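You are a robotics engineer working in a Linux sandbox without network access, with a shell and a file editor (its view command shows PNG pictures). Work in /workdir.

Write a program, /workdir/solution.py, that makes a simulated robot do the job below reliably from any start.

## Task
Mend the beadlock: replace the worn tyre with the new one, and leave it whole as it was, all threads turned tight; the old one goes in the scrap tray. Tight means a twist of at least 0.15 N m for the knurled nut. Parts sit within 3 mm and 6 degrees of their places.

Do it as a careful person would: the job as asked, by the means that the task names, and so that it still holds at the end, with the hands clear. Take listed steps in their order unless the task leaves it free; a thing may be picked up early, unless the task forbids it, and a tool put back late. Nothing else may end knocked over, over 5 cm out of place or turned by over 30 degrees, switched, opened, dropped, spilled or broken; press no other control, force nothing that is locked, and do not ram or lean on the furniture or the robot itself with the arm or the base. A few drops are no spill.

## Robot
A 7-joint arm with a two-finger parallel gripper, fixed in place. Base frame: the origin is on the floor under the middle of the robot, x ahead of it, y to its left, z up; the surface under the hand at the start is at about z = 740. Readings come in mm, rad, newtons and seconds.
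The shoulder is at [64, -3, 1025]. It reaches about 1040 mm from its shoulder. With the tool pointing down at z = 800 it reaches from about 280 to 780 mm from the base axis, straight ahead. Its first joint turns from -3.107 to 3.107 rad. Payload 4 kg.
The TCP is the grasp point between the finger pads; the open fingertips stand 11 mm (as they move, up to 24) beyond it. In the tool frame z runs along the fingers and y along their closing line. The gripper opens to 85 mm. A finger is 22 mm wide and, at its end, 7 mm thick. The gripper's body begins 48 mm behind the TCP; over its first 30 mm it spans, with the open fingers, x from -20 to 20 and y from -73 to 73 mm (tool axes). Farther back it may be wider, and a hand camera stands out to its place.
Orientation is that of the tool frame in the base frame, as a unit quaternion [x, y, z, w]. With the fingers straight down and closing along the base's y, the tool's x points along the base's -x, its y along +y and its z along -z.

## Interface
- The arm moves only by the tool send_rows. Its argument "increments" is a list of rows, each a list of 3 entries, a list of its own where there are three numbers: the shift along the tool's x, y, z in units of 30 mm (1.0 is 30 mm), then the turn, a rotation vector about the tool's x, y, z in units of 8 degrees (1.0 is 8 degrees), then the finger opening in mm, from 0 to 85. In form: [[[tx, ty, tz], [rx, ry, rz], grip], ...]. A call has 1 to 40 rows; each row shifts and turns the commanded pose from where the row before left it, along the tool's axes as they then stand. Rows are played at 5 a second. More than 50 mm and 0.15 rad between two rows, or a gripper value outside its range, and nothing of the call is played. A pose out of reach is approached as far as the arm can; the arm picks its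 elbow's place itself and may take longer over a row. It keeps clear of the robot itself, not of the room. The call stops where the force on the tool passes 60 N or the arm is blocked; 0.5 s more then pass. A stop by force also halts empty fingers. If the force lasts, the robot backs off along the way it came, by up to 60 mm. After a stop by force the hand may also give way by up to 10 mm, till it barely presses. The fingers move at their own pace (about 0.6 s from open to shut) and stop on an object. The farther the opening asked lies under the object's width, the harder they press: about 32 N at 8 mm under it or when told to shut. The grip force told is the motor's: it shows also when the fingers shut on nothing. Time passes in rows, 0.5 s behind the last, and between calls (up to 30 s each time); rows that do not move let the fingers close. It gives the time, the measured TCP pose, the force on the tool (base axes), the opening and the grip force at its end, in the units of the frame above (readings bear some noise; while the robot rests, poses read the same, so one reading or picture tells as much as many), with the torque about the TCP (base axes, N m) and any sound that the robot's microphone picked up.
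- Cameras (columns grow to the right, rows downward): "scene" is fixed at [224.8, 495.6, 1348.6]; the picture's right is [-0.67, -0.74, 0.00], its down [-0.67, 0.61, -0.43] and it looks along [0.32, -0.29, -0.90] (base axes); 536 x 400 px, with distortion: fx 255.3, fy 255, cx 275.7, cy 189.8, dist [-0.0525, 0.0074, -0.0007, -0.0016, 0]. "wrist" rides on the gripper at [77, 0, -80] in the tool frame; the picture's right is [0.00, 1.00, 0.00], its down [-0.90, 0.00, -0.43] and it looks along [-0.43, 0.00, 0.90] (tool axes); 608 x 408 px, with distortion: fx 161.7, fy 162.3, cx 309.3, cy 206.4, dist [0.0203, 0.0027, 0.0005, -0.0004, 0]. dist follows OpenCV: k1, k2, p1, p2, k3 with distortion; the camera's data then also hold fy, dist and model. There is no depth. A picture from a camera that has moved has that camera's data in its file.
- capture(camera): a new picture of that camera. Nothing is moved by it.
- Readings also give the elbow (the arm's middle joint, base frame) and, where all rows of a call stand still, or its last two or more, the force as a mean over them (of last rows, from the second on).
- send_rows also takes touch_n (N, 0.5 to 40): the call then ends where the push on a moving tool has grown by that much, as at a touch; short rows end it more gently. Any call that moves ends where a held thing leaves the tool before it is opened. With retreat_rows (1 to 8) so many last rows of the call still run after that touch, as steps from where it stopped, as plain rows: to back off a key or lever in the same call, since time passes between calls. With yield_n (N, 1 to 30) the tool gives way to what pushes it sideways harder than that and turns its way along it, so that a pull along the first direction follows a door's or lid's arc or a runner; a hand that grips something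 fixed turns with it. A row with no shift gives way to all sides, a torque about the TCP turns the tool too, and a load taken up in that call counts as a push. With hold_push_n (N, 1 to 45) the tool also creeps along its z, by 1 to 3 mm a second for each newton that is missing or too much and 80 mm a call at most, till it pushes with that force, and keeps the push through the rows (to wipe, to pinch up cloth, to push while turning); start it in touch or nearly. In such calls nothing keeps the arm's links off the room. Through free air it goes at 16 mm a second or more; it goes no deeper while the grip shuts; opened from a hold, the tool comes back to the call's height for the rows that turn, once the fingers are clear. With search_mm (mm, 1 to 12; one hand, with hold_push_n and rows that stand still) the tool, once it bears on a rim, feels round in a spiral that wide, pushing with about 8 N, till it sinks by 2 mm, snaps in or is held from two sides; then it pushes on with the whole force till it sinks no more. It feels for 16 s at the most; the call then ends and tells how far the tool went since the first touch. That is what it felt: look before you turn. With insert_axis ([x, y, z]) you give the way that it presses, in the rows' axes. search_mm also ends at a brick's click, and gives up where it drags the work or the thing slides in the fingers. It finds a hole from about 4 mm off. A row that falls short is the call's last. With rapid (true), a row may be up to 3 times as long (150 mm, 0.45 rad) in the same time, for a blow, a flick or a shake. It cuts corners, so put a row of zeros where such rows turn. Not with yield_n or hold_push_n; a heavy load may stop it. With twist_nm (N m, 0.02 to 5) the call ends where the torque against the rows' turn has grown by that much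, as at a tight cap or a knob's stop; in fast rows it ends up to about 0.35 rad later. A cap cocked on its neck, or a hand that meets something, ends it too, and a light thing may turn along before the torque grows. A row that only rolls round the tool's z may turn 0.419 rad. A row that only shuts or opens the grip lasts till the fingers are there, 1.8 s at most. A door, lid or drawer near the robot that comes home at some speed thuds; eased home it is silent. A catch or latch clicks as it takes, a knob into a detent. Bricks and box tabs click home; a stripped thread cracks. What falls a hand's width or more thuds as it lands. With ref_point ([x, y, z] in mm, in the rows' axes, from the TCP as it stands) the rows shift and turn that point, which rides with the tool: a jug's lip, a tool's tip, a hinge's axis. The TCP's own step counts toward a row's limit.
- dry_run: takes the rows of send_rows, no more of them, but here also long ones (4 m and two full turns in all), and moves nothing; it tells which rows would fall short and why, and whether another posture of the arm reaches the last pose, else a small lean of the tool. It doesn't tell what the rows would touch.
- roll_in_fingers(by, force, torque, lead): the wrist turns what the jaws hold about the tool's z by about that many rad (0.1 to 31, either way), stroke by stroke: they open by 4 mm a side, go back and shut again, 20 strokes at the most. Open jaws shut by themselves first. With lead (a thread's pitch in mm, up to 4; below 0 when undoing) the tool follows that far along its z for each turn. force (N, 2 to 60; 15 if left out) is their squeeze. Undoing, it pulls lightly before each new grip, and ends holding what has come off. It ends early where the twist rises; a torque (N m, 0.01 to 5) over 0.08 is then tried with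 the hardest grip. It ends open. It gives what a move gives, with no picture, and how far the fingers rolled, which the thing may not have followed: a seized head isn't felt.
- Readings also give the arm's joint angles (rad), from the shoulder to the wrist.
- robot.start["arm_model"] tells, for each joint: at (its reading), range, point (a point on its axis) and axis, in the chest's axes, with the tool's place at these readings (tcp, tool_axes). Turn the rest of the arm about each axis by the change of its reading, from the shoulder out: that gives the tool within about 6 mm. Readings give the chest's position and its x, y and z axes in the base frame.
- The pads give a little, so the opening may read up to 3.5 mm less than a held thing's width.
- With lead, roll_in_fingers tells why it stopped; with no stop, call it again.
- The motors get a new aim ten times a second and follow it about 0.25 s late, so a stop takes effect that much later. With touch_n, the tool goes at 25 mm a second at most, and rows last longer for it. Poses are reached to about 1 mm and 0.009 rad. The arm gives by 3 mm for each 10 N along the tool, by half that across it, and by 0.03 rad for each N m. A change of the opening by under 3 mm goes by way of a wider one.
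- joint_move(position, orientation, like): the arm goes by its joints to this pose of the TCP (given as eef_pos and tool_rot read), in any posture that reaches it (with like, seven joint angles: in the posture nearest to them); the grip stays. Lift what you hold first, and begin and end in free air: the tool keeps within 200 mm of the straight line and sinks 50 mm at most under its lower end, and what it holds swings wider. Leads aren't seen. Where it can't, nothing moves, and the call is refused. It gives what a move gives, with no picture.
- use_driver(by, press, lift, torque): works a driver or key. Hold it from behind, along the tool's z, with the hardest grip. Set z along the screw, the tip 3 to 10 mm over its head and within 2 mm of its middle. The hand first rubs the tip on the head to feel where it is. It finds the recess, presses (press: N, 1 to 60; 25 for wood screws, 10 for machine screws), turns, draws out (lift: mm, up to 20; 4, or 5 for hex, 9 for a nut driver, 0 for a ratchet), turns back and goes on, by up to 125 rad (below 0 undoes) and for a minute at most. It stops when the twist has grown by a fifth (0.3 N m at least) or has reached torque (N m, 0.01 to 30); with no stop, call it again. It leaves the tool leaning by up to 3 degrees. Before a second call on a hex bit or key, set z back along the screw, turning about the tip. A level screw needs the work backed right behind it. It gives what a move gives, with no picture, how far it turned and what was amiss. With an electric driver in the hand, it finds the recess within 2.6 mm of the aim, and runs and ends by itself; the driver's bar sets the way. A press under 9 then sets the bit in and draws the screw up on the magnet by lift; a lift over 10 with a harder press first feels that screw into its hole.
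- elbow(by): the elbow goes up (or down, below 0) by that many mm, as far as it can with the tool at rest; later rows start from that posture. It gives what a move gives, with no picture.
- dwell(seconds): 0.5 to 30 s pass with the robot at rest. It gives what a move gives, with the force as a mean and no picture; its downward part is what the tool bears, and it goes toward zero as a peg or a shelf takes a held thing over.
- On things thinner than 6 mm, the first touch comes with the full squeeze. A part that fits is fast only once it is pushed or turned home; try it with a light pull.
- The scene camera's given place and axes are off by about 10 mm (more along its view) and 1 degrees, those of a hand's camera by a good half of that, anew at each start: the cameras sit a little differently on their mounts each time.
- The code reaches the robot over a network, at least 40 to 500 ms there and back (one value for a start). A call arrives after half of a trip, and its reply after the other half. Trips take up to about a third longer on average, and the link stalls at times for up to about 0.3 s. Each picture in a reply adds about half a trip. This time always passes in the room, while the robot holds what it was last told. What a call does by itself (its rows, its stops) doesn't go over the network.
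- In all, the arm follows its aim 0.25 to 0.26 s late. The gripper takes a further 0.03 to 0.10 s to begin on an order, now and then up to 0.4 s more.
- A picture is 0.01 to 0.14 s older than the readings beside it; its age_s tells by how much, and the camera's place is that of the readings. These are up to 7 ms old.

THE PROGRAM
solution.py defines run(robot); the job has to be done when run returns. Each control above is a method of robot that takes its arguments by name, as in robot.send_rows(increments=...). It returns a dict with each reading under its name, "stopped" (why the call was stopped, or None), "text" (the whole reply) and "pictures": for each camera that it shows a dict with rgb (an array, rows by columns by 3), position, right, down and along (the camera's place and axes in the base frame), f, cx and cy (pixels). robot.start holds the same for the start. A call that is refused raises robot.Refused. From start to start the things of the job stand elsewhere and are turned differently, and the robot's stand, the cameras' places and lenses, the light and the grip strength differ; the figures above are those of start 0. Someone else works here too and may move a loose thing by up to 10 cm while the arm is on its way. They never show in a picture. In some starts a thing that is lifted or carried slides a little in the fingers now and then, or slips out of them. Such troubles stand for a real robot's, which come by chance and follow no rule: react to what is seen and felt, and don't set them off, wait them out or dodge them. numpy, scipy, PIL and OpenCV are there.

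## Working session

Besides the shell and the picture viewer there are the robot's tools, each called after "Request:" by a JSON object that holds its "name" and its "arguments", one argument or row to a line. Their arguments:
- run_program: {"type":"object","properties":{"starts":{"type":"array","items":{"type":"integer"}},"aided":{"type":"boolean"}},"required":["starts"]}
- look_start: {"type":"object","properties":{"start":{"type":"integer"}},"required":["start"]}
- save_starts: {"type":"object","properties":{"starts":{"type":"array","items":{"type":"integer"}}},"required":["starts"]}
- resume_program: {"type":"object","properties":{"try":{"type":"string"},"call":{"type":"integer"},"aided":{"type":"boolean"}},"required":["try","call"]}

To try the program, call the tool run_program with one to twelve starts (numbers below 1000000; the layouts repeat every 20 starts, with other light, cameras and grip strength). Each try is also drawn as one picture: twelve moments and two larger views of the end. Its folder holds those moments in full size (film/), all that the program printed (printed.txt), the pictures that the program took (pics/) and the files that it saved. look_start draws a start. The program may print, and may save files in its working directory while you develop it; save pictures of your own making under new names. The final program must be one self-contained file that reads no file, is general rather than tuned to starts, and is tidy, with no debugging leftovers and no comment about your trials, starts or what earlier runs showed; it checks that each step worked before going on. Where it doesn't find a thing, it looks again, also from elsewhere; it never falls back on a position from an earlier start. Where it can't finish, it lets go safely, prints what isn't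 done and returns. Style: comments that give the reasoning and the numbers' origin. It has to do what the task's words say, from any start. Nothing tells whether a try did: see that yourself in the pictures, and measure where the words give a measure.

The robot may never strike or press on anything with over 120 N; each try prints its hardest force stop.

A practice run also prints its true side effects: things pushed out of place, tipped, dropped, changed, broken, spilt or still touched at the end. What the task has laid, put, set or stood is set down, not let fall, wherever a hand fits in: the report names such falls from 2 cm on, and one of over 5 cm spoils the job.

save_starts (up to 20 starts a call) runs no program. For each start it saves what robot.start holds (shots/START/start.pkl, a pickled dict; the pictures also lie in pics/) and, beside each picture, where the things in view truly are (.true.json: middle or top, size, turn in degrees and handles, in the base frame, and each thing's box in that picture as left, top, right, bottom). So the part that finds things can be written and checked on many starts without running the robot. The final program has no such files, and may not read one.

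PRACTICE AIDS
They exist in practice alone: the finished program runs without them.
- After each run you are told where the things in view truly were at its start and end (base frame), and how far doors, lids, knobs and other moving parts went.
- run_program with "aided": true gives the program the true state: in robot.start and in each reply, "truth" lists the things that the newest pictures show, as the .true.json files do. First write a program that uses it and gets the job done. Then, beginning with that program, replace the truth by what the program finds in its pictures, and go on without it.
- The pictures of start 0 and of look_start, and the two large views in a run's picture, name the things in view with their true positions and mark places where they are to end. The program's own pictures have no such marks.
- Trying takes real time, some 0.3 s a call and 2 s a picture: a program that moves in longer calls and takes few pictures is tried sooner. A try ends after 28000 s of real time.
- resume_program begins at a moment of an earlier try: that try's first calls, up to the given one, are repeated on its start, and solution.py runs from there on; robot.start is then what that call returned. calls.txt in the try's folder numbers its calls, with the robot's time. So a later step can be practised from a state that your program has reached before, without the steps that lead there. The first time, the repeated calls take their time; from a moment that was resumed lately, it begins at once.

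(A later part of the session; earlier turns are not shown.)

View /workdir/v/t.png

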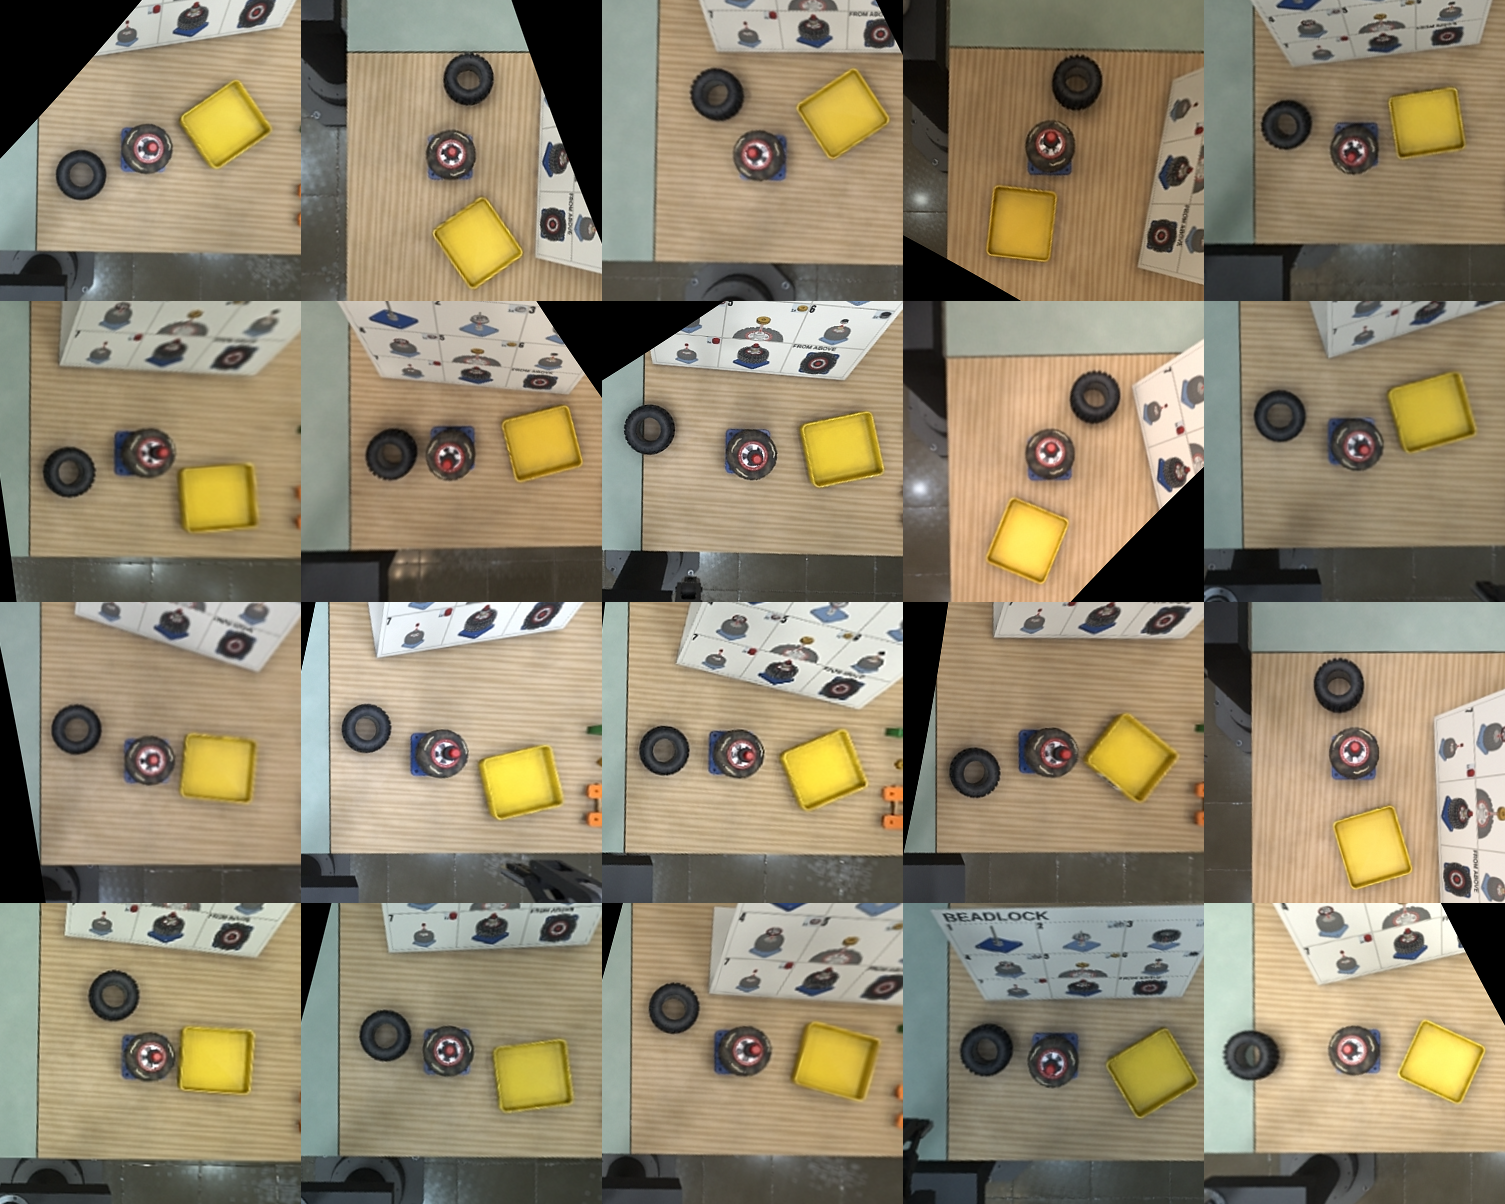

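```bash
mkdir -p /workdir/src && cd /workdir && cat > src/arm0.py <<'E'
import numpy as np, cv2, pickle
from scipy import ndimage as ndi
from scipy.optimize import least_squares
from scipy.spatial.transform import Rotation as Rot
np.set_printoptions(precision=2,suppress=True,linewidth=170)
UP=np.array([0,0,1.])
def at(xy,z): return np.array([xy[0],xy[1],z],float)
def heading(a): return np.array([np.cos(a),np.sin(a)])
def bearing(p): return float(np.arctan2(p[1],p[0]-64))
def wrap(a): return (a+np.pi)%(2*np.pi)-np.pi
def tool_axes(yaw,lean=0.):
    c,s=np.cos(yaw),np.sin(yaw)
    return np.array([[c,s,0],[s,-c,0],[0,0,-1.]])@Rot.from_rotvec([lean,0,0]).as_matrix()
class Arm:
    def __init__(s,robot):
        s.robot=robot; s.note(robot.start); s.aim=s.p.copy(); s.yaw=float(np.arctan2(s.R[1,0],s.R[0,0])); s.lean=0.; s.opening=85.
    def note(s,o):
        s.reply=o; s.p=np.array(o['eef_pos'],float); s.R=Rot.from_quat(o['tool_rot']).as_matrix()
        s.width=o['grip_width']; s.force=np.array(o.get('mean force',o['wrist_force']),float); s.torque=np.array(o['torque'],float)
        return o
    def jump(s,p,yaw,lean=0.,like=None):
        s.note(s.robot.joint_move(position=[float(x) for x in p],orientation=Rot.from_matrix(tool_axes(yaw,lean)).as_quat().tolist(),like=list(like or s.reply['joint angles'])))
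        s.aim,s.yaw,s.lean=np.array(p,float),yaw,lean
    def go(s,p=None,yaw=None,lean=None,opening=None,step=40.,hold=0,**kw):
        p=s.aim if p is None else np.array(p,float); yaw=s.yaw if yaw is None else yaw; lean=s.lean if lean is None else lean
        if opening is not None: s.opening=float(opening)
        d=p-s.aim; dist=np.linalg.norm(d); turn=np.hypot(yaw-s.yaw,lean-s.lean)
        n=int(np.ceil(max(dist/step,turn/.14)-1e-6))
        rows=[];R=tool_axes(s.yaw,s.lean)
        for k in range(1,n+1):
            R1=tool_axes(s.yaw+(yaw-s.yaw)*k/n,s.lean+(lean-s.lean)*k/n)
            rows.append([(R.T@d/n/30).tolist(),(Rot.from_matrix(R.T@R1).as_rotvec()/np.radians(8)).tolist(),s.opening]); R=R1
        rows+=[[[0,0,0],[0,0,0],s.opening]]*hold
        for i in range(0,len(rows),40):
            o=s.note(s.robot.send_rows(increments=rows[i:i+40],**kw))
            if o['stopped']:
                f=np.clip((s.p-s.aim)@d/max(dist,1e-6)**2,0,1)
                s.aim=s.aim+f*d; s.yaw+=f*(yaw-s.yaw); s.lean+=f*(lean-s.lean)
                return o['stopped']
        s.aim,s.yaw,s.lean=p,yaw,lean
    def grip(s,opening,n=3): return s.go(opening=opening,hold=n)
SKIP=('t:','eef_pos','tool_rot','wrist_force','torque','grip_width','grasp_force','joint angles','elbow','chest','joints allow','mean force')
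def extra(a): return ' / '.join(l for l in a.reply['text'].split('\n') if not l.startswith(SKIP))
E
cat > e1.py <<'E'
def run(robot):
    a=Arm(robot); W=np.array([330.2,517.]); az=bearing(W); yaw=az-1.57
    a.jump(at(W,920),yaw,like=[az,.6,0,1.3,0,1.2,-1.57])
    o=robot.capture(camera='wrist'); print(list(o.keys()))
    def trial(name,xy,zt,op,zs,ztop):
        a.go(at(xy,920)); a.go(at(xy,zt+25),opening=op); a.jump(a.aim,yaw); a.go(at(xy,zt),step=10,hold=1); a.grip(0,4); a.grip(op,3)
        a.go(yaw=yaw+1.57,hold=1); a.grip(0,4); off=(a.p[:2]-xy)@heading(yaw); a.grip(op,3); c=xy+off*heading(yaw)
        a.go(yaw=yaw,hold=1); a.grip(0,4); e=(c-a.p[:2])@heading(yaw)
        print(name,'w',a.width,'in-hand x %.2f'%e)
        a.go(at(xy,920)); a.go(at(W,920))
        for d in ((0,1.),(1.5,0),(0,-2.),(-2.5,0),(0,3.),(4.,0)):
            t=W-e*heading(yaw)+d[0]*heading(yaw)+d[1]*heading(yaw-np.pi/2)
            a.jump(at(t,ztop+10),yaw); a.go(at(t,zs+1),step=1.5,touch_n=5)
            r=a.p[:2]+e*heading(yaw)-W
            print('  ',d,'off',np.array([r@heading(yaw),r@heading(yaw-np.pi/2)]),'z',a.p[2],'F',a.force,'w',a.width,bool(a.reply['stopped']))
            if a.p[2]>zs+6:
                a.go(hold=3,hold_push_n=6,search_mm=5); r=a.p[:2]-W
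                print('      search',a.p[2],np.array([r@heading(yaw),r@heading(yaw-np.pi/2)]),a.reply['t'],extra(a)[:200]); a.aim=a.p.copy()
            a.go(at(a.aim,ztop+10),step=6)
        a.go(at(W,920)); a.go(at(xy,920)); a.go(at(xy,zt+6)); a.go(at(xy,zt-3),step=1.5,touch_n=5); a.grip(op,3); a.go(at(xy,920))
    trial('rim',np.array([459,399.]),776,32,831,881)
    trial('weight',np.array([391,380.]),765,42,842,870)
    trial('nut',np.array([330,380.]),765,44,857,870)
E
cat src/arm0.py e1.py > solution.py
```

```text
(no output)
```

Request:
{"name": "resume_program", "arguments": {
  "try": "runs/009_start0",
  "call": 197,
  "aided": true
}}

```text
start 0: the program ran to its end; ended at 828 s after 126 calls; force stops 0; side effects: none; picture: runs/017_start0/film.png
truly, at the start (base frame, mm): inner rim middle [330.0, 517.0, 772.0], turned 0.0 degrees; new tyre middle [197.0, 461.0, 762.0], turned 83.0 degrees; outer rim middle [330.0, 517.0, 806.0], turned 0.0 degrees; knurled nut middle [330.0, 517.0, 830.0], turned 0.0 degrees; hub cap middle [330.0, 517.0, 842.0], turned 0.0 degrees; worn tyre middle [330.0, 517.0, 785.0], turned 0.0 degrees; scrap tray top [503.0, 573.0, 744.0], turned 35.0 degrees
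truly, at the end (base frame, mm): inner rim middle [330.0, 517.0, 772.0], turned 1.0 degrees; new tyre middle [197.0, 461.0, 762.0], turned 83.0 degrees; outer rim middle [459.0, 399.0, 751.0], turned 0.0 degrees; brass hub weight middle [392.0, 381.0, 743.0], turned 1.0 degrees; knurled nut middle [330.0, 379.0, 745.0], turned -72.0 degrees; hub cap middle [271.0, 381.0, 746.0], turned 0.0 degrees; worn tyre middle [330.0, 517.0, 785.0], turned 1.0 degrees; scrap tray top [503.0, 573.0, 744.0], turned 35.0 degrees; scrap tray middle [503.0, 573.0, 753.0], turned 35.0 degrees; sand ladder middle [720.0, 371.0, 752.0], turned 0.0 degrees; sand ladder middle [720.0, 433.0, 752.0], turned 0.0 degrees; ladder rest middle [720.0, 402.0, 745.0], turned 0.0 degrees; thumb nut middle [707.0, 497.0, 748.0], turned 0.0 degrees; green jerry can middle [694.0, 567.0, 764.0], turned -7.0 degrees
5] 667.0 the tool went since the first touch: [-0.9, -1.8, -52.4] / stopped in row 3: it sank and bears again, or is held from two sides; the commanded pose is now the measured one
   (-2.5, 0) off [-2.84 -0.99] z 869.8 F [-0.8 -0.4  1.2] w 25.7 True
      search 816.7 [-0.54  0.05] 682.4 the tool went since the first touch: [1.9, -2.1, -52.7] / stopped in row 3: it sank and bears again, or is held from two sides; the commanded pose is now the measured one
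   (0, 3.0) off [-0.31  1.53] z 868.2 F [1.2 2.2 1.1] w 25.7 True
      search 816.7 [-0.4   0.09] 696.4 the tool went since the first touch: [0.8, 1.6, -51.8] / stopped in row 3: it sank and bears again, or is held from two sides; the commanded pose is now the measured one
   (4.0, 0) off [ 4.06 -0.27] z 869.4 F [ 1.3 -0.6 -0.1] w 25.7 True
      search 816.8 [-0.31  0.27] 712.8 the tool went since the first touch: [-3.9, 1.2, -52.9] / stopped in row 3: it sank and bears again, or is held from two sides; the commanded pose is now the measured one
nut w 28.7 in-hand x 0.36
   (0, 1.0) off [0.1  0.81] z 857.7 F [-0.1  1.3  0.1] w 28.7 False
   (1.5, 0) off [1.79 0.16] z 868.5 F [-1.1  0.6  1.6] w 28.7 True
      search 854.9 [-0.63  0.1 ] 770.0 the tool went since the first touch: [-1.9, 1.0, -13.4] / stopped in row 3: it sank and bears again, or is held from two sides; the commanded pose is now the measured one
   (0, -2.0) off [ 0.53 -0.54] z 867.8 F [ 0.  -0.1 -0.6] w 28.7 True
      search 855.2 [-0.54  0.05] 780.4 the tool went since the first touch: [-0.9, -0.9, -12.7] / stopped in row 3: it sank and bears again, or is held from two sides; the commanded pose is now the measured one
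   (-2.5, 0) off [-2.51 -0.55] z 869.3 F [-0.1 -1.  -0.4] w 28.7 True
      search 855.2 [-0.4   0.09] 791.8 the tool went since the first touch: [1.7, -1.8, -13.8] / stopped in row 3: it sank and bears again, or is held from two sides; the commanded pose is now the measured one
   (0, 3.0) off [0.84 2.9 ] z 869.4 F [-0.1  0.7  0.5] w 28.7 True
      search 855.4 [-0.63  0.1 ] 802.7 the tool went since the first touch: [0.4, 2.7, -13.7] / stopped in row 3: it sank and bears again, or is held from two sides; the commanded pose is now the measured one
   (4.0, 0) off [4.56 0.09] z 869.2 F [ 0.3 -0.9  0.7] w 28.7 True
      search 855.5 [-0.49  0.14] 815.2 the tool went since the first touch: [-4.3, 1.9, -13.8] / stopped in row 3: it sank and bears again, or is held from two sides; the commanded pose is now the measured one
```

```bash
cd /workdir && cut -c1-230 runs/017_start0/printed.txt | head -26
```

```text
['stopped', 'text', 'taken', 'truth', 'pictures']
rim w 20.6 in-hand x -0.58
   (0, 1.0) off [-0.17  0.58] z 831.1 F [1.  0.2 0.7] w 20.6 False
   (1.5, 0) off [0.72 0.34] z 831.6 F [-2.2  1.3  0.2] w 20.6 False
   (0, -2.0) off [-0.06 -1.17] z 878.8 F [-1.3 -1.6  0.9] w 20.6 True
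      search 831.0 [0.68 0.44] 554.6 the tool went since the first touch: [-0.6, -1.5, -47.6] / stopped in row 3: it sank and bears again, or is held from two sides; the commanded pose is now the measured one
   (-2.5, 0) off [-2.02 -1.06] z 879.7 F [-0.3 -0.4  0.3] w 20.6 True
      search 830.8 [ 0.18 -0.09] 568.3 the tool went since the first touch: [0.7, -1.0, -47.9] / stopped in row 3: it sank and bears again, or is held from two sides; the commanded pose is now the measured one
   (0, 3.0) off [0.13 3.12] z 879.7 F [-0.1 -0.3 -0.1] w 20.6 True
      search 830.8 [ 0.4  -0.09] 581.5 the tool went since the first touch: [1.0, 2.4, -49.1] / stopped in row 3: it sank and bears again, or is held from two sides; the commanded pose is now the measured one
   (4.0, 0) off [ 3.75 -0.54] z 879.8 F [-0.2  0.2  1.1] w 20.6 True
      search 830.9 [ 0.67 -0.01] 597.4 the tool went since the first touch: [-3.2, 1.4, -49.0] / stopped in row 3: it sank and bears again, or is held from two sides; the commanded pose is now the measured one
weight w 25.7 in-hand x 0.26
   (0, 1.0) off [-0.27  0.72] z 841.8 F [1.  1.9 0.4] w 25.7 False
   (1.5, 0) off [0.57 0.18] z 844.9 F [-2.9  0.9  2.6] w 25.7 False
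   (0, -2.0) off [-0.26 -1.87] z 869.2 F [-0.4 -1.4  1. ] w 25.7 True
      search 816.8 [-0.54  0.05] 667.0 the tool went since the first touch: [-0.9, -1.8, -52.4] / stopped in row 3: it sank and bears again, or is held from two sides; the commanded pose is now the measured one
   (-2.5, 0) off [-2.84 -0.99] z 869.8 F [-0.8 -0.4  1.2] w 25.7 True
      search 816.7 [-0.54  0.05] 682.4 the tool went since the first touch: [1.9, -2.1, -52.7] / stopped in row 3: it sank and bears again, or is held from two sides; the commanded pose is now the measured one
   (0, 3.0) off [-0.31  1.53] z 868.2 F [1.2 2.2 1.1] w 25.7 True
      search 816.7 [-0.4   0.09] 696.4 the tool went since the first touch: [0.8, 1.6, -51.8] / stopped in row 3: it sank and bears again, or is held from two sides; the commanded pose is now the measured one
   (4.0, 0) off [ 4.06 -0.27] z 869.4 F [ 1.3 -0.6 -0.1] w 25.7 True
      search 816.8 [-0.31  0.27] 712.8 the tool went since the first touch: [-3.9, 1.2, -52.9] / stopped in row 3: it sank and bears again, or is held from two sides; the commanded pose is now the measured one
nut w 28.7 in-hand x 0.36
   (0, 1.0) off [0.1  0.81] z 857.7 F [-0.1  1.3  0.1] w 28.7 False
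   (1.5, 0) off [1.79 0.16] z 868.5 F [-1.1  0.6  1.6] w 28.7 True
```

```bash
cd /workdir && for r in 011 012 013; do echo "== $r"; sed -n '/^def run/,$p' runs/${r}_start0/solution.py; done | cut -c1-220; grep -m2 "stopped in row" runs/013_start0/printed.txt | cut -c100-500
```

```text
== 011
def run(robot):
    a=Arm(robot,46)
    W=np.array([330,517,0.])
    def pick(c,yaw):
        R=lean(yaw); p=tyre_tcp(c,yaw); y=R[:,1]; z=R[:,2]
        a.jm(p+y*3-z*70,R); a.grip(49,1)
        a.go(p+y*3-z*25,R,49)
        a.go(p+y*3,R,step=2.5,touch_n=6)
        a.go(p,R,42,hold=1); a.grip(0,2); tr(a,'tyre','inner')
        a.rel([0,0,25],step=4); a.go([a.cp[0],a.cp[1],900]); tr(a,'tyre','inner')
    def rel():
        y=a.cR[:,1]; z=a.cR[:,2]
        a.grip(42,1); a.go(a.cp+y*3,g=49); a.go(a.cp-z*70,step=15); tr(a,'tyre','inner')
    pick([330,517,785],-0.5)
    yaw=np.radians(35+42-180+90)
    a.go(tyre_tcp([503,573,885],yaw),lean(yaw))
    a.go(tyre_tcp([503,573,775],yaw),hold=1)
    a.rel([0,0,-15],step=1.5,touch_n=5); tr(a,'tyre')
    rel()
    a.go([a.cp[0],a.cp[1],920])
    a.go([197,400,920])
    pick([197,461,762],-0.5)
    a.go(tyre_tcp([330,517,885],-0.5),hold=1); tr(a,'tyre','inner')
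    a.go(tyre_tcp([330,517,812],-0.5),step=10,hold=1); tr(a,'tyre','inner')
    a.rel([0,0,-30],step=1.5,touch_n=5); tr(a,'tyre','inner')
    rel()
    R=down(0)
    a.go([a.cp[0],a.cp[1],920])
    def small(x,y,z,g,zs,zend,name):
        a.jm([x,y,900],R); a.go([x-77,y,800],R,85,hold=1); tr(a,name)
        a.go([x,y,800],R,g); a.go([x,y,z],R,g,hold=1); a.grip(0,2); tr(a,name)
        a.go([x,y,900]); a.jm(W+[0,0,900],R)
        a.go(W+[0,0,zs],hold=1); tr(a,name)
        a.go(W+[0,0,zend],step=1.5,touch_n=5); tr(a,name,'tyre')
    small(459,399,776,34,890,825,'rim'); a.grip(32,1); a.go(W+[0,0,900]); tr(a,'rim','tyre')
    small(391,380,764.7,40,876,838,'brass'); a.grip(38,1); a.go(W+[0,0,900]); tr(a,'brass')
    small(330,380,764.7,44,876,850,'knurl')
== 012
def run(robot):
    a=Arm(robot,85)
    say=a.say; a.say=lambda *k:None
    c=np.array([197,461,762.])
    def T():
        o=robot.capture(camera='wrist'); t=[t for t in o['truth'] if t['name']=='new tyre'][0]
        pic=dict(o['pictures']['wrist']); pic['p']=a.p.copy(); pic['R']=a.R.copy(); pic['truth']=o['truth']; pic['w']=a.o['grip_width']; a.k=getattr(a,'k',0)+1; pickle.dump(pic,open('s%d.pkl'%a.k,'wb'))
        return t
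    a.go([197,400,900],g=48)
    for th,depth,yaw,sq in ((15,16,-.5,0),(15,16,-.28,0),(15,11,-.5,0),(15,11,-.28,0),(12,14,-.5,0),(12,14,-.28,0),(18,12,-.4,0),(22,20,-.28,0),(15,16,-.5,27),(0,20,-.4,0)):
        R=lean(yaw,th); y=R[:,1]; z=R[:,2]; out=down(yaw)[:,1]
        A=c+out*21.9+[0,0,21]
        w=29+th*0.17
        p=A+y*(w/2)+z*(depth-tip(w))
        a.go(p+y*2-z*45,R,46); a.go(p+y*2,R,step=12,hold=1)
        a.go(p,R,w+6,hold=1); a.grip(sq,2); w0=a.o['grip_width']; F=a.o['mean force']; f=a.o['grasp_force']
        a.rel([0,0,25],step=8); w1=a.o['grip_width']
        a.take(robot.dwell(seconds=5)); t=T()
        d=np.array(t['centre'])-a.p
        print(th,depth,yaw,sq,'w',w0,w1,a.o['grip_width'],'f',f,'F',F,'tilt',t['tilt'],'yaw',t['yaw'],'rel',np.round(down(yaw).T@d,1),'nominal',np.round(down(yaw).T@(c-p),1))
        a.rel([0,0,-17]); a.rel([0,0,-14],step=2,touch_n=5)
        a.grip(w+7,1); a.go(a.cp+y*2,g=46); a.go(a.cp-z*50,step=20)
        c=np.array(T()['centre'])
== 013
def run(robot):
    a=Arm(robot,0)
    W=np.array([330,517,0.])
    a.cp[:2]=W[:2]
    yaw=0.; total=0
    def turn(ang,g,dz=0,da=0.41,**kw):
        n=int(np.ceil(abs(ang)/da))
        o=a.take(robot.send_rows(increments=[[[0,0,dz/n/30],[0,0,ang/n/np.radians(8)],g]]*n+[[[0,0,0],[0,0,0],g]]*2,**kw)); a.say('turn %.2f'%ang)
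        a.cp[2]-=dz; a.cR=a.cR@Rot.from_rotvec([0,0,ang]).as_matrix()
        return o
    a.rel([0,0,-1],hold=3)
    turn(1.5,0,0.25); total+=1.5
    a.rel([0,0,3],hold=3); a.rel([0,0,-3],hold=3)
    tr(a,'knurl')
    a.grip(42,1); z=a.cp[2]; a.go(W+[0,0,900]); a.jm(W+[0,0,900],down(2.9),like=[1.1,0.7,0,1.3,0,1.1,1.8]); a.go(W+[0,0,z+.7])
    for i in range(9):
        a.grip(0,1)
        o=turn(4.1,0,0.65,twist_nm=0.12); total+=4.1
        if o['stopped']: break
        a.grip(42,1); turn(-4.1,42)
        print('total',total)
    tr(a,'knurl')
    for i in range(30):
        o=turn(0.12,0,0.02); total+=.12
        if abs(o['torque'][2])>0.45: break
    print('total',total)
    tr(a,'knurl')
    a.grip(42,1); tr(a,'knurl','rim')
    a.grip(0,1)
    for i in range(10):
        o=turn(-0.02,0,0)
    tr(a,'knurl','rim')
```

```bash
cd /workdir && cat > src/arm0.py <<'E'
import numpy as np, cv2, pickle
from collections import namedtuple
from scipy import ndimage as ndi
from scipy.optimize import least_squares
from scipy.spatial.transform import Rotation as Rot
np.set_printoptions(precision=2,suppress=True,linewidth=170)
UP=np.array([0,0,1.])
def at(xy,z): return np.array([xy[0],xy[1],z],float)
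def heading(a): return np.array([np.cos(a),np.sin(a)])
def bearing(p): return float(np.arctan2(p[1],p[0]-64))
def wrap(a): return (a+np.pi)%(2*np.pi)-np.pi
def tool_axes(yaw,lean=0.):
    c,s=np.cos(yaw),np.sin(yaw)
    return np.array([[c,s,0],[s,-c,0],[0,0,-1.]])@Rot.from_rotvec([lean,0,0]).as_matrix()
SKIP=('t:','eef_pos','tool_rot','wrist_force','torque','grip_width','grasp_force','joint angles','elbow','chest','joints allow','mean force')
LOG=open('log.txt','w')
def log(*a): print(*a,file=LOG,flush=True)
def extra(o): return ' / '.join(l for l in o['text'].split('\n') if not l.startswith(SKIP))
class Arm:
    def __init__(s,robot):
        s.robot=robot; s.n=0; s.note(robot.start,'start'); s.aim=s.p.copy(); s.yaw=float(np.arctan2(s.R[1,0],s.R[0,0])); s.lean=0.; s.opening=85.
    def note(s,o,tag=''):
        s.reply=o; s.p=np.array(o['eef_pos'],float); s.R=Rot.from_quat(o['tool_rot']).as_matrix()
        s.width=o['grip_width']; s.force=np.array(o.get('mean force',o['wrist_force']),float); s.torque=np.array(o['torque'],float)
        log(s.n,o['t'],tag,'->',s.p,'F',s.force,'Tz',s.torque[2],'w',s.width,extra(o)); s.n+=1
        return o
    def jump(s,p,yaw,lean=0.,like=None):
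        s.note(s.robot.joint_move(position=[float(x) for x in p],orientation=Rot.from_matrix(tool_axes(yaw,lean)).as_quat().tolist(),like=list(like or s.reply['joint angles'])),'jump %s'%np.array(p))
        s.aim,s.yaw,s.lean=np.array(p,float),yaw,lean
    def go(s,p=None,yaw=None,lean=None,opening=None,step=40.,hold=0,rate=.14,**kw):
        p=s.aim if p is None else np.array(p,float); yaw=s.yaw if yaw is None else yaw; lean=s.lean if lean is None else lean
        if opening is not None: s.opening=float(opening)
        d=p-s.aim; dist=np.linalg.norm(d); turn=np.hypot(yaw-s.yaw,lean-s.lean)
        n=int(np.ceil(max(dist/step,turn/rate)-1e-6))
        rows=[];R=tool_axes(s.yaw,s.lean)
        for k in range(1,n+1):
            R1=tool_axes(s.yaw+(yaw-s.yaw)*k/n,s.lean+(lean-s.lean)*k/n)
            rows.append([(R.T@d/n/30).tolist(),(Rot.from_matrix(R.T@R1).as_rotvec()/np.radians(8)).tolist(),s.opening]); R=R1
        rows+=[[[0,0,0],[0,0,0],s.opening]]*hold
        for i in range(0,len(rows),40):
            o=s.note(s.robot.send_rows(increments=rows[i:i+40],**kw),'go %s y%.2f g%.0f'%(p,yaw,s.opening))
            if o['stopped']:
                if turn*30>dist:
                    mid=(s.yaw+yaw)/2; now=mid+wrap(np.arctan2(s.R[1,0],s.R[0,0])-mid)
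                    f=np.clip((now-s.yaw)/(yaw-s.yaw),0,1) if abs(yaw-s.yaw)>1e-3 else 0.
                else: f=np.clip((s.p-s.aim)@d/max(dist,1e-6)**2,0,1)
                s.aim=s.aim+f*d; s.yaw+=f*(yaw-s.yaw); s.lean+=f*(lean-s.lean)
                if 'measured one' in o['stopped']: s.aim=s.p.copy()
                return o['stopped']
        s.aim,s.yaw,s.lean=p,yaw,lean
    def grip(s,opening,n=3): return s.go(opening=opening,hold=n)
E
cat > e1.py <<'E'
Part=namedtuple('Part','name seat above opening width height')
CAP=Part('hub cap',836,25.5,40,17,13); NUT=Part('knurled nut',824,25,44,30,11); WEIGHT=Part('brass hub weight',817,24.7,42,25.5,7); RIM=Part('outer rim',795,36,32,20,22)
LEAN=np.radians(15)
class Job:
    def __init__(s,robot):
        s.r=robot; s.a=Arm(robot); s.k=0; s.T={}; s.upd(robot.start['truth']); s.where={}
    def upd(s,tr):
        for t in tr: s.T[t['name']]=t
    def snap(s,tag,cam='wrist'):
        a=s.a; o=s.r.capture(camera=cam); a.n+=1; s.upd(o['truth'])
        pic=dict(o['pictures'][cam]); pic.update(p=a.p.copy(),R=a.R.copy(),truth=o['truth'],w=a.width,tag=tag)
        pickle.dump(pic,open('p%02d_%s.pkl'%(s.k,tag),'wb')); s.k+=1
        log('   SNAP',tag,[(t['name'][:5],t.get('centre',t.get('top')),t['yaw'],t.get('tilt')) for t in o['truth'] if any(k in t['name'] for k in('outer','knurl','hub','tyre','tray'))])
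    def xy(s,n): t=s.T[n]; return np.array(t.get('centre',t.get('top'))[:2])
    def travel(s,xy,yaw=None,lean=0.,z=900,opening=None):
        a=s.a
        if a.aim[2]<z-5: s.chk(a.go(at(a.aim,z)))
        s.chk(a.go(at(xy,z),s.yaw if yaw is None else yaw,lean,opening))
    def chk(s,st):
        if st:
            s.snap('stop'); s.a.grip(s.a.opening,5); s.snap('stop2'); s.snap('stopscene','scene'); raise Exception(st)
    def held(s,part):
        if abs(s.a.width-part.width)>3: s.chk('width %.1f %s'%(s.a.width,part.name))
    def park(s,part,xy):
        a=s.a; s.held(part); s.travel(xy); s.snap('hold_'+part.name[:3]); s.held(part)
        s.chk(a.go(at(xy,740+part.above+12)))
        a.go(at(xy,740+part.above-6),step=2,touch_n=5); s.held(part)
        a.grip(part.opening); a.go(at(xy,880),opening=part.opening); a.jump(a.aim,a.yaw); s.snap('parked_'+part.name[:3]); s.where[part.name]=xy
    def off(s,part):
        a=s.a; s.travel(s.W,opening=part.opening); a.go(at(s.W,part.seat+part.above),step=15); a.grip(0,4); s.held(part)
        s.chk(a.go(at(s.W,849+part.above+3),step=5,touch_n=8))
    def fetch(s,part):
        a=s.a; xy=s.where[part.name]
        for i in range(3):
            s.travel(xy,z=880,opening=60); a.grip(60,1); s.snap('find_'+part.name[:3]); n=s.xy(part.name)
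            if np.linalg.norm(n-xy)<3: break
            print('MOVED',part.name,xy,n); xy=n
        a.go(at(xy,740+part.above+20),opening=part.opening); a.go(at(xy,740+part.above),step=10); a.grip(0,4); s.held(part)
        s.travel(s.W); s.snap('over_'+part.name[:3]); s.held(part)
    def insert(s,part,zend,top=845):
        a=s.a; s.chk(a.go(at(s.W,top+part.above+8),hold=1))
        a.go(at(s.W,zend-4),step=2,touch_n=5)
        if a.p[2]>zend+3: a.go(hold=3,hold_push_n=6,search_mm=5)
        log('   INSERTED',part.name,a.p[2]-zend); s.held(part)
    def leave(s,part):
        a=s.a; a.grip(part.opening); a.go(at(a.aim,890),step=20); a.jump(at(s.W,890),a.yaw); s.snap('on_'+part.name[:3])
    def tyre_pick(s,name,zc,yaw):
        a=s.a; out=heading(yaw-np.pi/2); R=tool_axes(yaw,LEAN); y,z=R[:,1],R[:,2]
        c=s.xy(name)
        for i in range(3):
            s.travel(c+out*60,yaw,LEAN,opening=48); s.snap('find_'+name[:3]); n=s.xy(name)
            if np.linalg.norm(n-c)<2: break
            print('MOVED',name,c,n); c=n
        p=at(c+out*42.3,zc+23.5)
        a.go(p+y*2.5-z*40); s.chk(a.go(p+y*2.5,step=5,touch_n=8)); a.go(p,opening=38,hold=1); a.grip(0,3)
        s.chk(a.go(p+UP*25,step=5,touch_n=12)); s.chk(a.go(at(p,900))); s.snap('hold_'+name[:3])
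    def tyre_put(s,c,zc,yaw,tag):
        a=s.a; out=heading(yaw-np.pi/2); R=tool_axes(yaw,LEAN); y,z=R[:,1],R[:,2]
        s.travel(c+out*42.3,yaw,LEAN); s.snap('over_'+tag)
        if tag=='tray' and np.linalg.norm(s.xy('scrap tray')-c)>3:
            print('MOVED tray',c,s.xy('scrap tray')); return s.tyre_put(s.xy('scrap tray'),zc,yaw,tag)
        p=at(c+out*42.3,zc+23.5)
        s.chk(a.go(p+UP*28,step=20,hold=1)); s.snap('low_'+tag); a.go(p-UP*5,step=2,touch_n=5); log('   TYRE',a.p[2]-p[2])
        a.grip(40,2); a.go(a.aim+y*3,opening=48); a.go(a.aim-z*70,step=20); a.jump(at(a.aim,900),yaw,LEAN); s.snap('put_'+tag)
    def run(s):
        a=s.a; W=s.W=s.xy('hub cap')+0.; az=bearing(W); s.yaw=az-1.57
        a.jump(at(W-77*heading(az+1.5),960),az+1.5,like=[az,.6,0,1.3,0,1.2,1.5]); a.grip(85,1); s.snap('cal0')
        a.go(at(W,885),hold=1); s.snap('cal1')
        a.go(at(W-77*heading(az-.0),890),az-0.,hold=1); s.snap('cal2')
        a.go(at(W-77*heading(s.yaw),960),s.yaw,hold=1); s.snap('cal3')
        a.go(at(W,885),hold=1); s.snap('cal4')
        front=np.array([0,-1.]) if W[1]>0 else np.array([-1.,0]); side=np.array([-front[1],front[0]])
        spots=[W+front*125+side*k for k in(-95,-35,25,95)]
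        s.off(CAP); s.park(CAP,spots[0])
        s.travel(W,az-2.7,opening=44); s.snap('nut'); z=849.; a.go(at(W,z),step=15); tot=0
        for i in range(12):
            a.grip(0,3); f0=a.force[2]
            if i==0:
                for j in range(4): a.go(yaw=a.yaw+.08,hold=2)
            tot+=az+2.7-a.yaw; z+=5.4/2/np.pi
            a.go(at(W,z),az+2.7,rate=.4,hold=3); f0=a.force[2]
            a.go(at(W,z+2.5),hold=4); log('   PULL',i,tot,a.force[2]-f0,f0)
            if a.force[2]-f0>-1.8: break
            a.go(at(W,z)); a.grip(44,2); a.go(yaw=az-2.7,rate=.4)
        s.chk(a.go(at(W,880),step=4,touch_n=8)); a.go(yaw=s.yaw,rate=.4); s.park(NUT,spots[1])
        s.off(WEIGHT); s.park(WEIGHT,spots[2]); s.off(RIM); s.park(RIM,spots[3])
        s.tyre_pick('worn tyre',785,s.yaw)
        ty=np.radians(s.T['scrap tray']['yaw']); c=s.xy('scrap tray')
        yaw=min((bearing(c)+wrap(ty+np.radians(k)+np.pi/2-bearing(c)) for k in(42,138,222,318)),key=lambda y:abs(y-bearing(c)+1.57))
        s.tyre_put(c,766,yaw,'tray')
        c=s.xy('new tyre'); s.tyre_pick('new tyre',762,bearing(c)-1.9); s.tyre_put(W,785,s.yaw,'wheel')
        for p in (RIM,WEIGHT): s.fetch(p); s.insert(p,p.seat+p.above); s.leave(p)
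        s.fetch(NUT); s.chk(a.go(yaw=az+2.7,rate=.4)); s.insert(NUT,855.7); z=a.aim[2]-.5; tot=0
        for i in range(12):
            a.grip(0,3); z-=5.4/2/np.pi; y0=a.yaw
            st=a.go(at(W,z),az-2.7,rate=.4,hold=2,twist_nm=.12); tot+=y0-a.yaw
            if st: break
            a.grip(44,2); a.go(yaw=az+2.7,rate=.4)
        log('   SCREWED',tot,a.torque[2])
        for i in range(6):
            a.grip(0,2)
            if abs(a.torque[2])>.25: break
            a.go(yaw=a.yaw-.1,hold=2)
        a.grip(44,3); a.go(at(W,890),step=20); a.go(yaw=s.yaw,rate=.4); s.leave(NUT)
        s.fetch(CAP); s.insert(CAP,861.5); s.leave(CAP)
        a.go(at(W,960),opening=85); s.snap('end')
def run(robot):
    j=Job(robot)
    try: j.run()
    except Exception as e: print('FAILED',repr(e)[:200],'call',j.a.n)
E
cat src/arm0.py e1.py > solution.py
```

```text
(no output)
```

Request:
{"name": "run_program", "arguments": {
  "starts": [0,2,3,7,8,13],
  "aided": true
}}

```text
start 0: the program ran to its end; ended at 502 s after 257 calls; force stops 0; side effects: none; picture: runs/018_start0/film.png
truly, at the start (base frame, mm): inner rim middle [330.0, 517.0, 772.0], turned 0.0 degrees; new tyre middle [197.0, 461.0, 762.0], turned 83.0 degrees; outer rim middle [330.0, 517.0, 806.0], turned 0.0 degrees; knurled nut middle [330.0, 517.0, 830.0], turned 0.0 degrees; hub cap middle [330.0, 517.0, 842.0], turned 0.0 degrees; worn tyre middle [330.0, 517.0, 785.0], turned 0.0 degrees; scrap tray top [503.0, 573.0, 744.0], turned 35.0 degrees
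truly, at the end (base frame, mm): inner rim middle [330.0, 517.0, 772.0], turned 4.0 degrees; new tyre middle [331.0, 517.0, 785.0], turned 91.0 degrees; outer rim middle [331.0, 517.0, 806.0], turned 0.0 degrees; knurled nut middle [330.0, 517.0, 829.0], turned -122.0 degrees; hub cap middle [330.0, 517.0, 844.0], turned 0.0 degrees; worn tyre middle [503.0, 572.0, 766.0], turned 14.0 degrees; scrap tray top [503.0, 573.0, 744.0], turned 35.0 degrees; scrap tray middle [503.0, 573.0, 753.0], turned 35.0 degrees; leaflet middle [407.0, 851.0, 873.0], turned 10.0 degrees

start 2: the program ran to its end; ended at 246 s after 144 calls; force stops 0; side effects: none; picture: runs/018_start2/film.png
truly, at the start (base frame, mm): new tyre middle [136.0, 694.0, 762.0], turned -175.0 degrees; outer rim middle [230.0, 567.0, 806.0], turned 0.0 degrees; knurled nut middle [230.0, 567.0, 830.0], turned 0.0 degrees; hub cap middle [230.0, 567.0, 842.0], turned 0.0 degrees; worn tyre middle [230.0, 567.0, 785.0], turned 0.0 degrees; scrap tray top [398.0, 659.0, 744.0], turned 34.0 degrees
truly, at the end (base frame, mm): inner rim middle [230.0, 567.0, 772.0], turned 0.0 degrees; new tyre middle [143.0, 695.0, 762.0], turned -180.0 degrees; outer rim middle [325.0, 442.0, 751.0], turned -5.0 degrees; brass hub weight middle [255.0, 442.0, 743.0], turned 0.0 degrees; knurled nut middle [196.0, 443.0, 745.0], turned 116.0 degrees; hub cap middle [135.0, 442.0, 746.0], turned 0.0 degrees; worn tyre middle [398.0, 660.0, 766.0], turned 2.0 degrees; scrap tray top [398.0, 659.0, 744.0], turned 34.0 degrees; scrap tray middle [398.0, 659.0, 753.0], turned 34.0 degrees; leaflet middle [336.0, 889.0, 873.0], turned 1.0 degrees; narrow terminal plug middle [-283.0, 715.0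, 758.0], turned 0.0 degrees
FAILED Exception('stopped in row 1: the held thing left the tool; the commanded pose is now the measured one') call 145

start 3: the program ran to its end; ended at 240 s after 138 calls; force stops 0; side effects: ty tyre is still touched; picture: runs/018_start3/film.png
truly, at the start (base frame, mm): inner rim middle [417.0, -330.0, 772.0], turned -90.0 degrees; new tyre middle [472.0, -186.0, 762.0], turned -95.0 degrees; outer rim middle [417.0, -330.0, 806.0], turned -90.0 degrees; brass hub weight middle [417.0, -330.0, 820.0], turned -90.0 degrees; knurled nut middle [417.0, -330.0, 830.0], turned -90.0 degrees; hub cap middle [417.0, -330.0, 842.0], turned -90.0 degrees; worn tyre middle [417.0, -330.0, 785.0], turned -90.0 degrees; scrap tray top [359.0, -487.0, 744.0], turned -96.0 degrees; red fuse middle [509.0, 179.0, 756.0], turned -90.0 degrees; narrow terminal plug middle [565.0, 183.0, 758.0], turned -90.0 degrees; relay middle [619.0, 187.0, 761.0], turned -90.0 degrees; fuse holder middle [567.0, 217.0, 747.0], turned -90.0 degrees; blue fuse middle [509.0, 255.0, 756.0], turned -90.0 degrees; wide terminal plug middle [565.0, 243.0, 758.0], turned -90.0 degrees; radio module middle [619.0, 245.0, 754.0], turned -90.0 degrees
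truly, at the end (base frame, mm): inner rim middle [360.0, -488.0, 752.0], turned -101.0 degrees; new tyre middle [406.0, -182.0, 762.0], turned -94.0 degrees; outer rim middle [284.0, -431.0, 766.0], turned -100.0 degrees; brass hub weight middle [293.0, -355.0, 743.0], turned -90.0 degrees; knurled nut middle [292.0, -295.0, 745.0], turned 31.0 degrees; hub cap middle [293.0, -235.0, 746.0], turned -90.0 degrees; worn tyre middle [360.0, -488.0, 766.0], turned -101.0 degrees; scrap tray top [359.0, -489.0, 744.0], turned -96.0 degrees; scrap tray middle [359.0, -489.0, 753.0], turned -96.0 degrees; leaflet middle [745.0, -390.0, 873.0], turned -100.0 degrees; relay middle [619.0, 187.0, 761.0], turned -90.0 degrees; fuse holder middle [567.0, 217.0, 747.0], turned -90.0 degrees; wide terminal plug middle [565.0, 243.0, 758.0], turned -90.0 degrees
FAILED Exception("stopped in row 5: the force on the tool changed by as much as was asked; the commanded pose now lies on the row's line, as far along as the tool got") call 139

start 7: the program ran to its end; ended at 310 s after 176 calls; force stops 0; side effects: none; picture: runs/018_start7/film.png
truly, at the start (base frame, mm): inner rim middle [330.0, 567.0, 772.0], turned 0.0 degrees; new tyre middle [119.0, 613.0, 762.0], turned 69.0 degrees; outer rim middle [330.0, 567.0, 806.0], turned 0.0 degrees; knurled nut middle [330.0, 567.0, 830.0], turned 0.0 degrees; hub cap middle [330.0, 567.0, 842.0], turned 0.0 degrees; worn tyre middle [330.0, 567.0, 785.0], turned 0.0 degrees; scrap tray top [527.0, 577.0, 744.0], turned 13.0 degrees
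truly, at the end (base frame, mm): inner rim middle [526.0, 577.0, 752.0], turned -9.0 degrees; new tyre middle [330.0, 567.0, 770.0], turned 68.0 degrees; outer rim middle [330.0, 567.0, 793.0], turned 1.0 degrees; brass hub weight middle [357.0, 453.0, 743.0], turned 11.0 degrees; knurled nut middle [296.0, 442.0, 745.0], turned 119.0 degrees; hub cap middle [234.0, 443.0, 746.0], turned 0.0 degrees; worn tyre middle [527.0, 578.0, 766.0], turned -9.0 degrees; scrap tray top [527.0, 577.0, 744.0], turned 13.0 degrees; scrap tray middle [527.0, 577.0, 753.0], turned 13.0 degrees; leaflet middle [336.0, 837.0, 873.0], turned -4.0 degrees; sand ladder middle [720.0, 421.0, 752.0], turned 0.0 degrees; sand ladder middle [720.0, 483.0, 752.0], turned 0.0 degrees; thumb nut middle [707.0, 547.0, 748.0], turned 0.0 degrees; ladder rest middle [720.0, 452.0, 745.0], turned 0.0 degrees; green jerry can middle [694.0, 617.0, 764.0], turned -7.0 degrees; thumb nut middle [765.0, 547.0, 748.0], turned 0.0 degrees
FAILED Exception('stopped in row 1: the held thing left the tool; the commanded pose is now the measured one') call 177

start 8: the program ran to its end; ended at 461 s after 245 calls; force stops 0; side effects: none; picture: runs/018_start8/film.png
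truly, at the start (base frame, mm): inner rim middle [417.0, -380.0, 772.0], turned -90.0 degrees; new tyre middle [516.0, -255.0, 762.0], turned 3.0 degrees; outer rim middle [417.0, -380.0, 806.0], turned -90.0 degrees; knurled nut middle [417.0, -380.0, 830.0], turned -90.0 degrees; hub cap middle [417.0, -380.0, 842.0], turned -90.0 degrees; worn tyre middle [417.0, -380.0, 785.0], turned -90.0 degrees; scrap tray top [366.0, -559.0, 744.0], turned -113.0 degrees
truly, at the end (base frame, mm): inner rim middle [366.0, -559.0, 752.0], turned -114.0 degrees; new tyre middle [416.0, -379.0, 770.0], turned 4.0 degrees; outer rim middle [417.0, -380.0, 793.0], turned -94.0 degrees; brass hub weight middle [417.0, -380.0, 807.0], turned -95.0 degrees; knurled nut middle [417.0, -380.0, 830.0], turned -88.0 degrees; hub cap middle [417.0, -380.0, 844.0], turned -90.0 degrees; worn tyre middle [366.0, -559.0, 766.0], turned -114.0 degrees; scrap tray top [366.0, -559.0, 744.0], turned -113.0 degrees; scrap tray middle [366.0, -559.0, 753.0], turned -113.0 degrees; leaflet middle [738.0, -410.0, 873.0], turned -79.0 degrees; green jerry can middle [467.0, -744.0, 764.0], turned -97.0 degrees; thumb nut middle [397.0, -757.0, 748.0], turned -90.0 degrees; sand ladder middle [333.0, -770.0, 752.0], turned -90.0 degrees

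start 13: the program ran to its end; ended at 475 s after 259 calls; force stops 0; side effects: none; picture: runs/018_start13/film.png
truly, at the start (base frame, mm): inner rim middle [330.0, 467.0, 772.0], turned 0.0 degrees; new tyre middle [179.0, 423.0, 762.0], turned -78.0 degrees; outer rim middle [330.0, 467.0, 806.0], turned 0.0 degrees; knurled nut middle [330.0, 467.0, 830.0], turned 0.0 degrees; hub cap middle [330.0, 467.0, 842.0], turned 0.0 degrees; worn tyre middle [330.0, 467.0, 785.0], turned 0.0 degrees; scrap tray top [518.0, 454.0, 744.0], turned -39.0 degrees
truly, at the end (base frame, mm): inner rim middle [330.0, 467.0, 772.0], turned 1.0 degrees; new tyre middle [330.0, 467.0, 785.0], turned -73.0 degrees; outer rim middle [330.0, 467.0, 806.0], turned 2.0 degrees; knurled nut middle [330.0, 467.0, 829.0], turned -95.0 degrees; hub cap middle [330.0, 467.0, 844.0], turned 0.0 degrees; worn tyre middle [518.0, 454.0, 766.0], turned -56.0 degrees; scrap tray top [519.0, 454.0, 744.0], turned -39.0 degrees; scrap tray middle [519.0, 454.0, 753.0], turned -39.0 degrees; leaflet middle [436.0, 814.0, 873.0], turned 0.0 degrees; green jerry can middle [694.0, 517.0, 764.0], turned -7.0 degrees
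```

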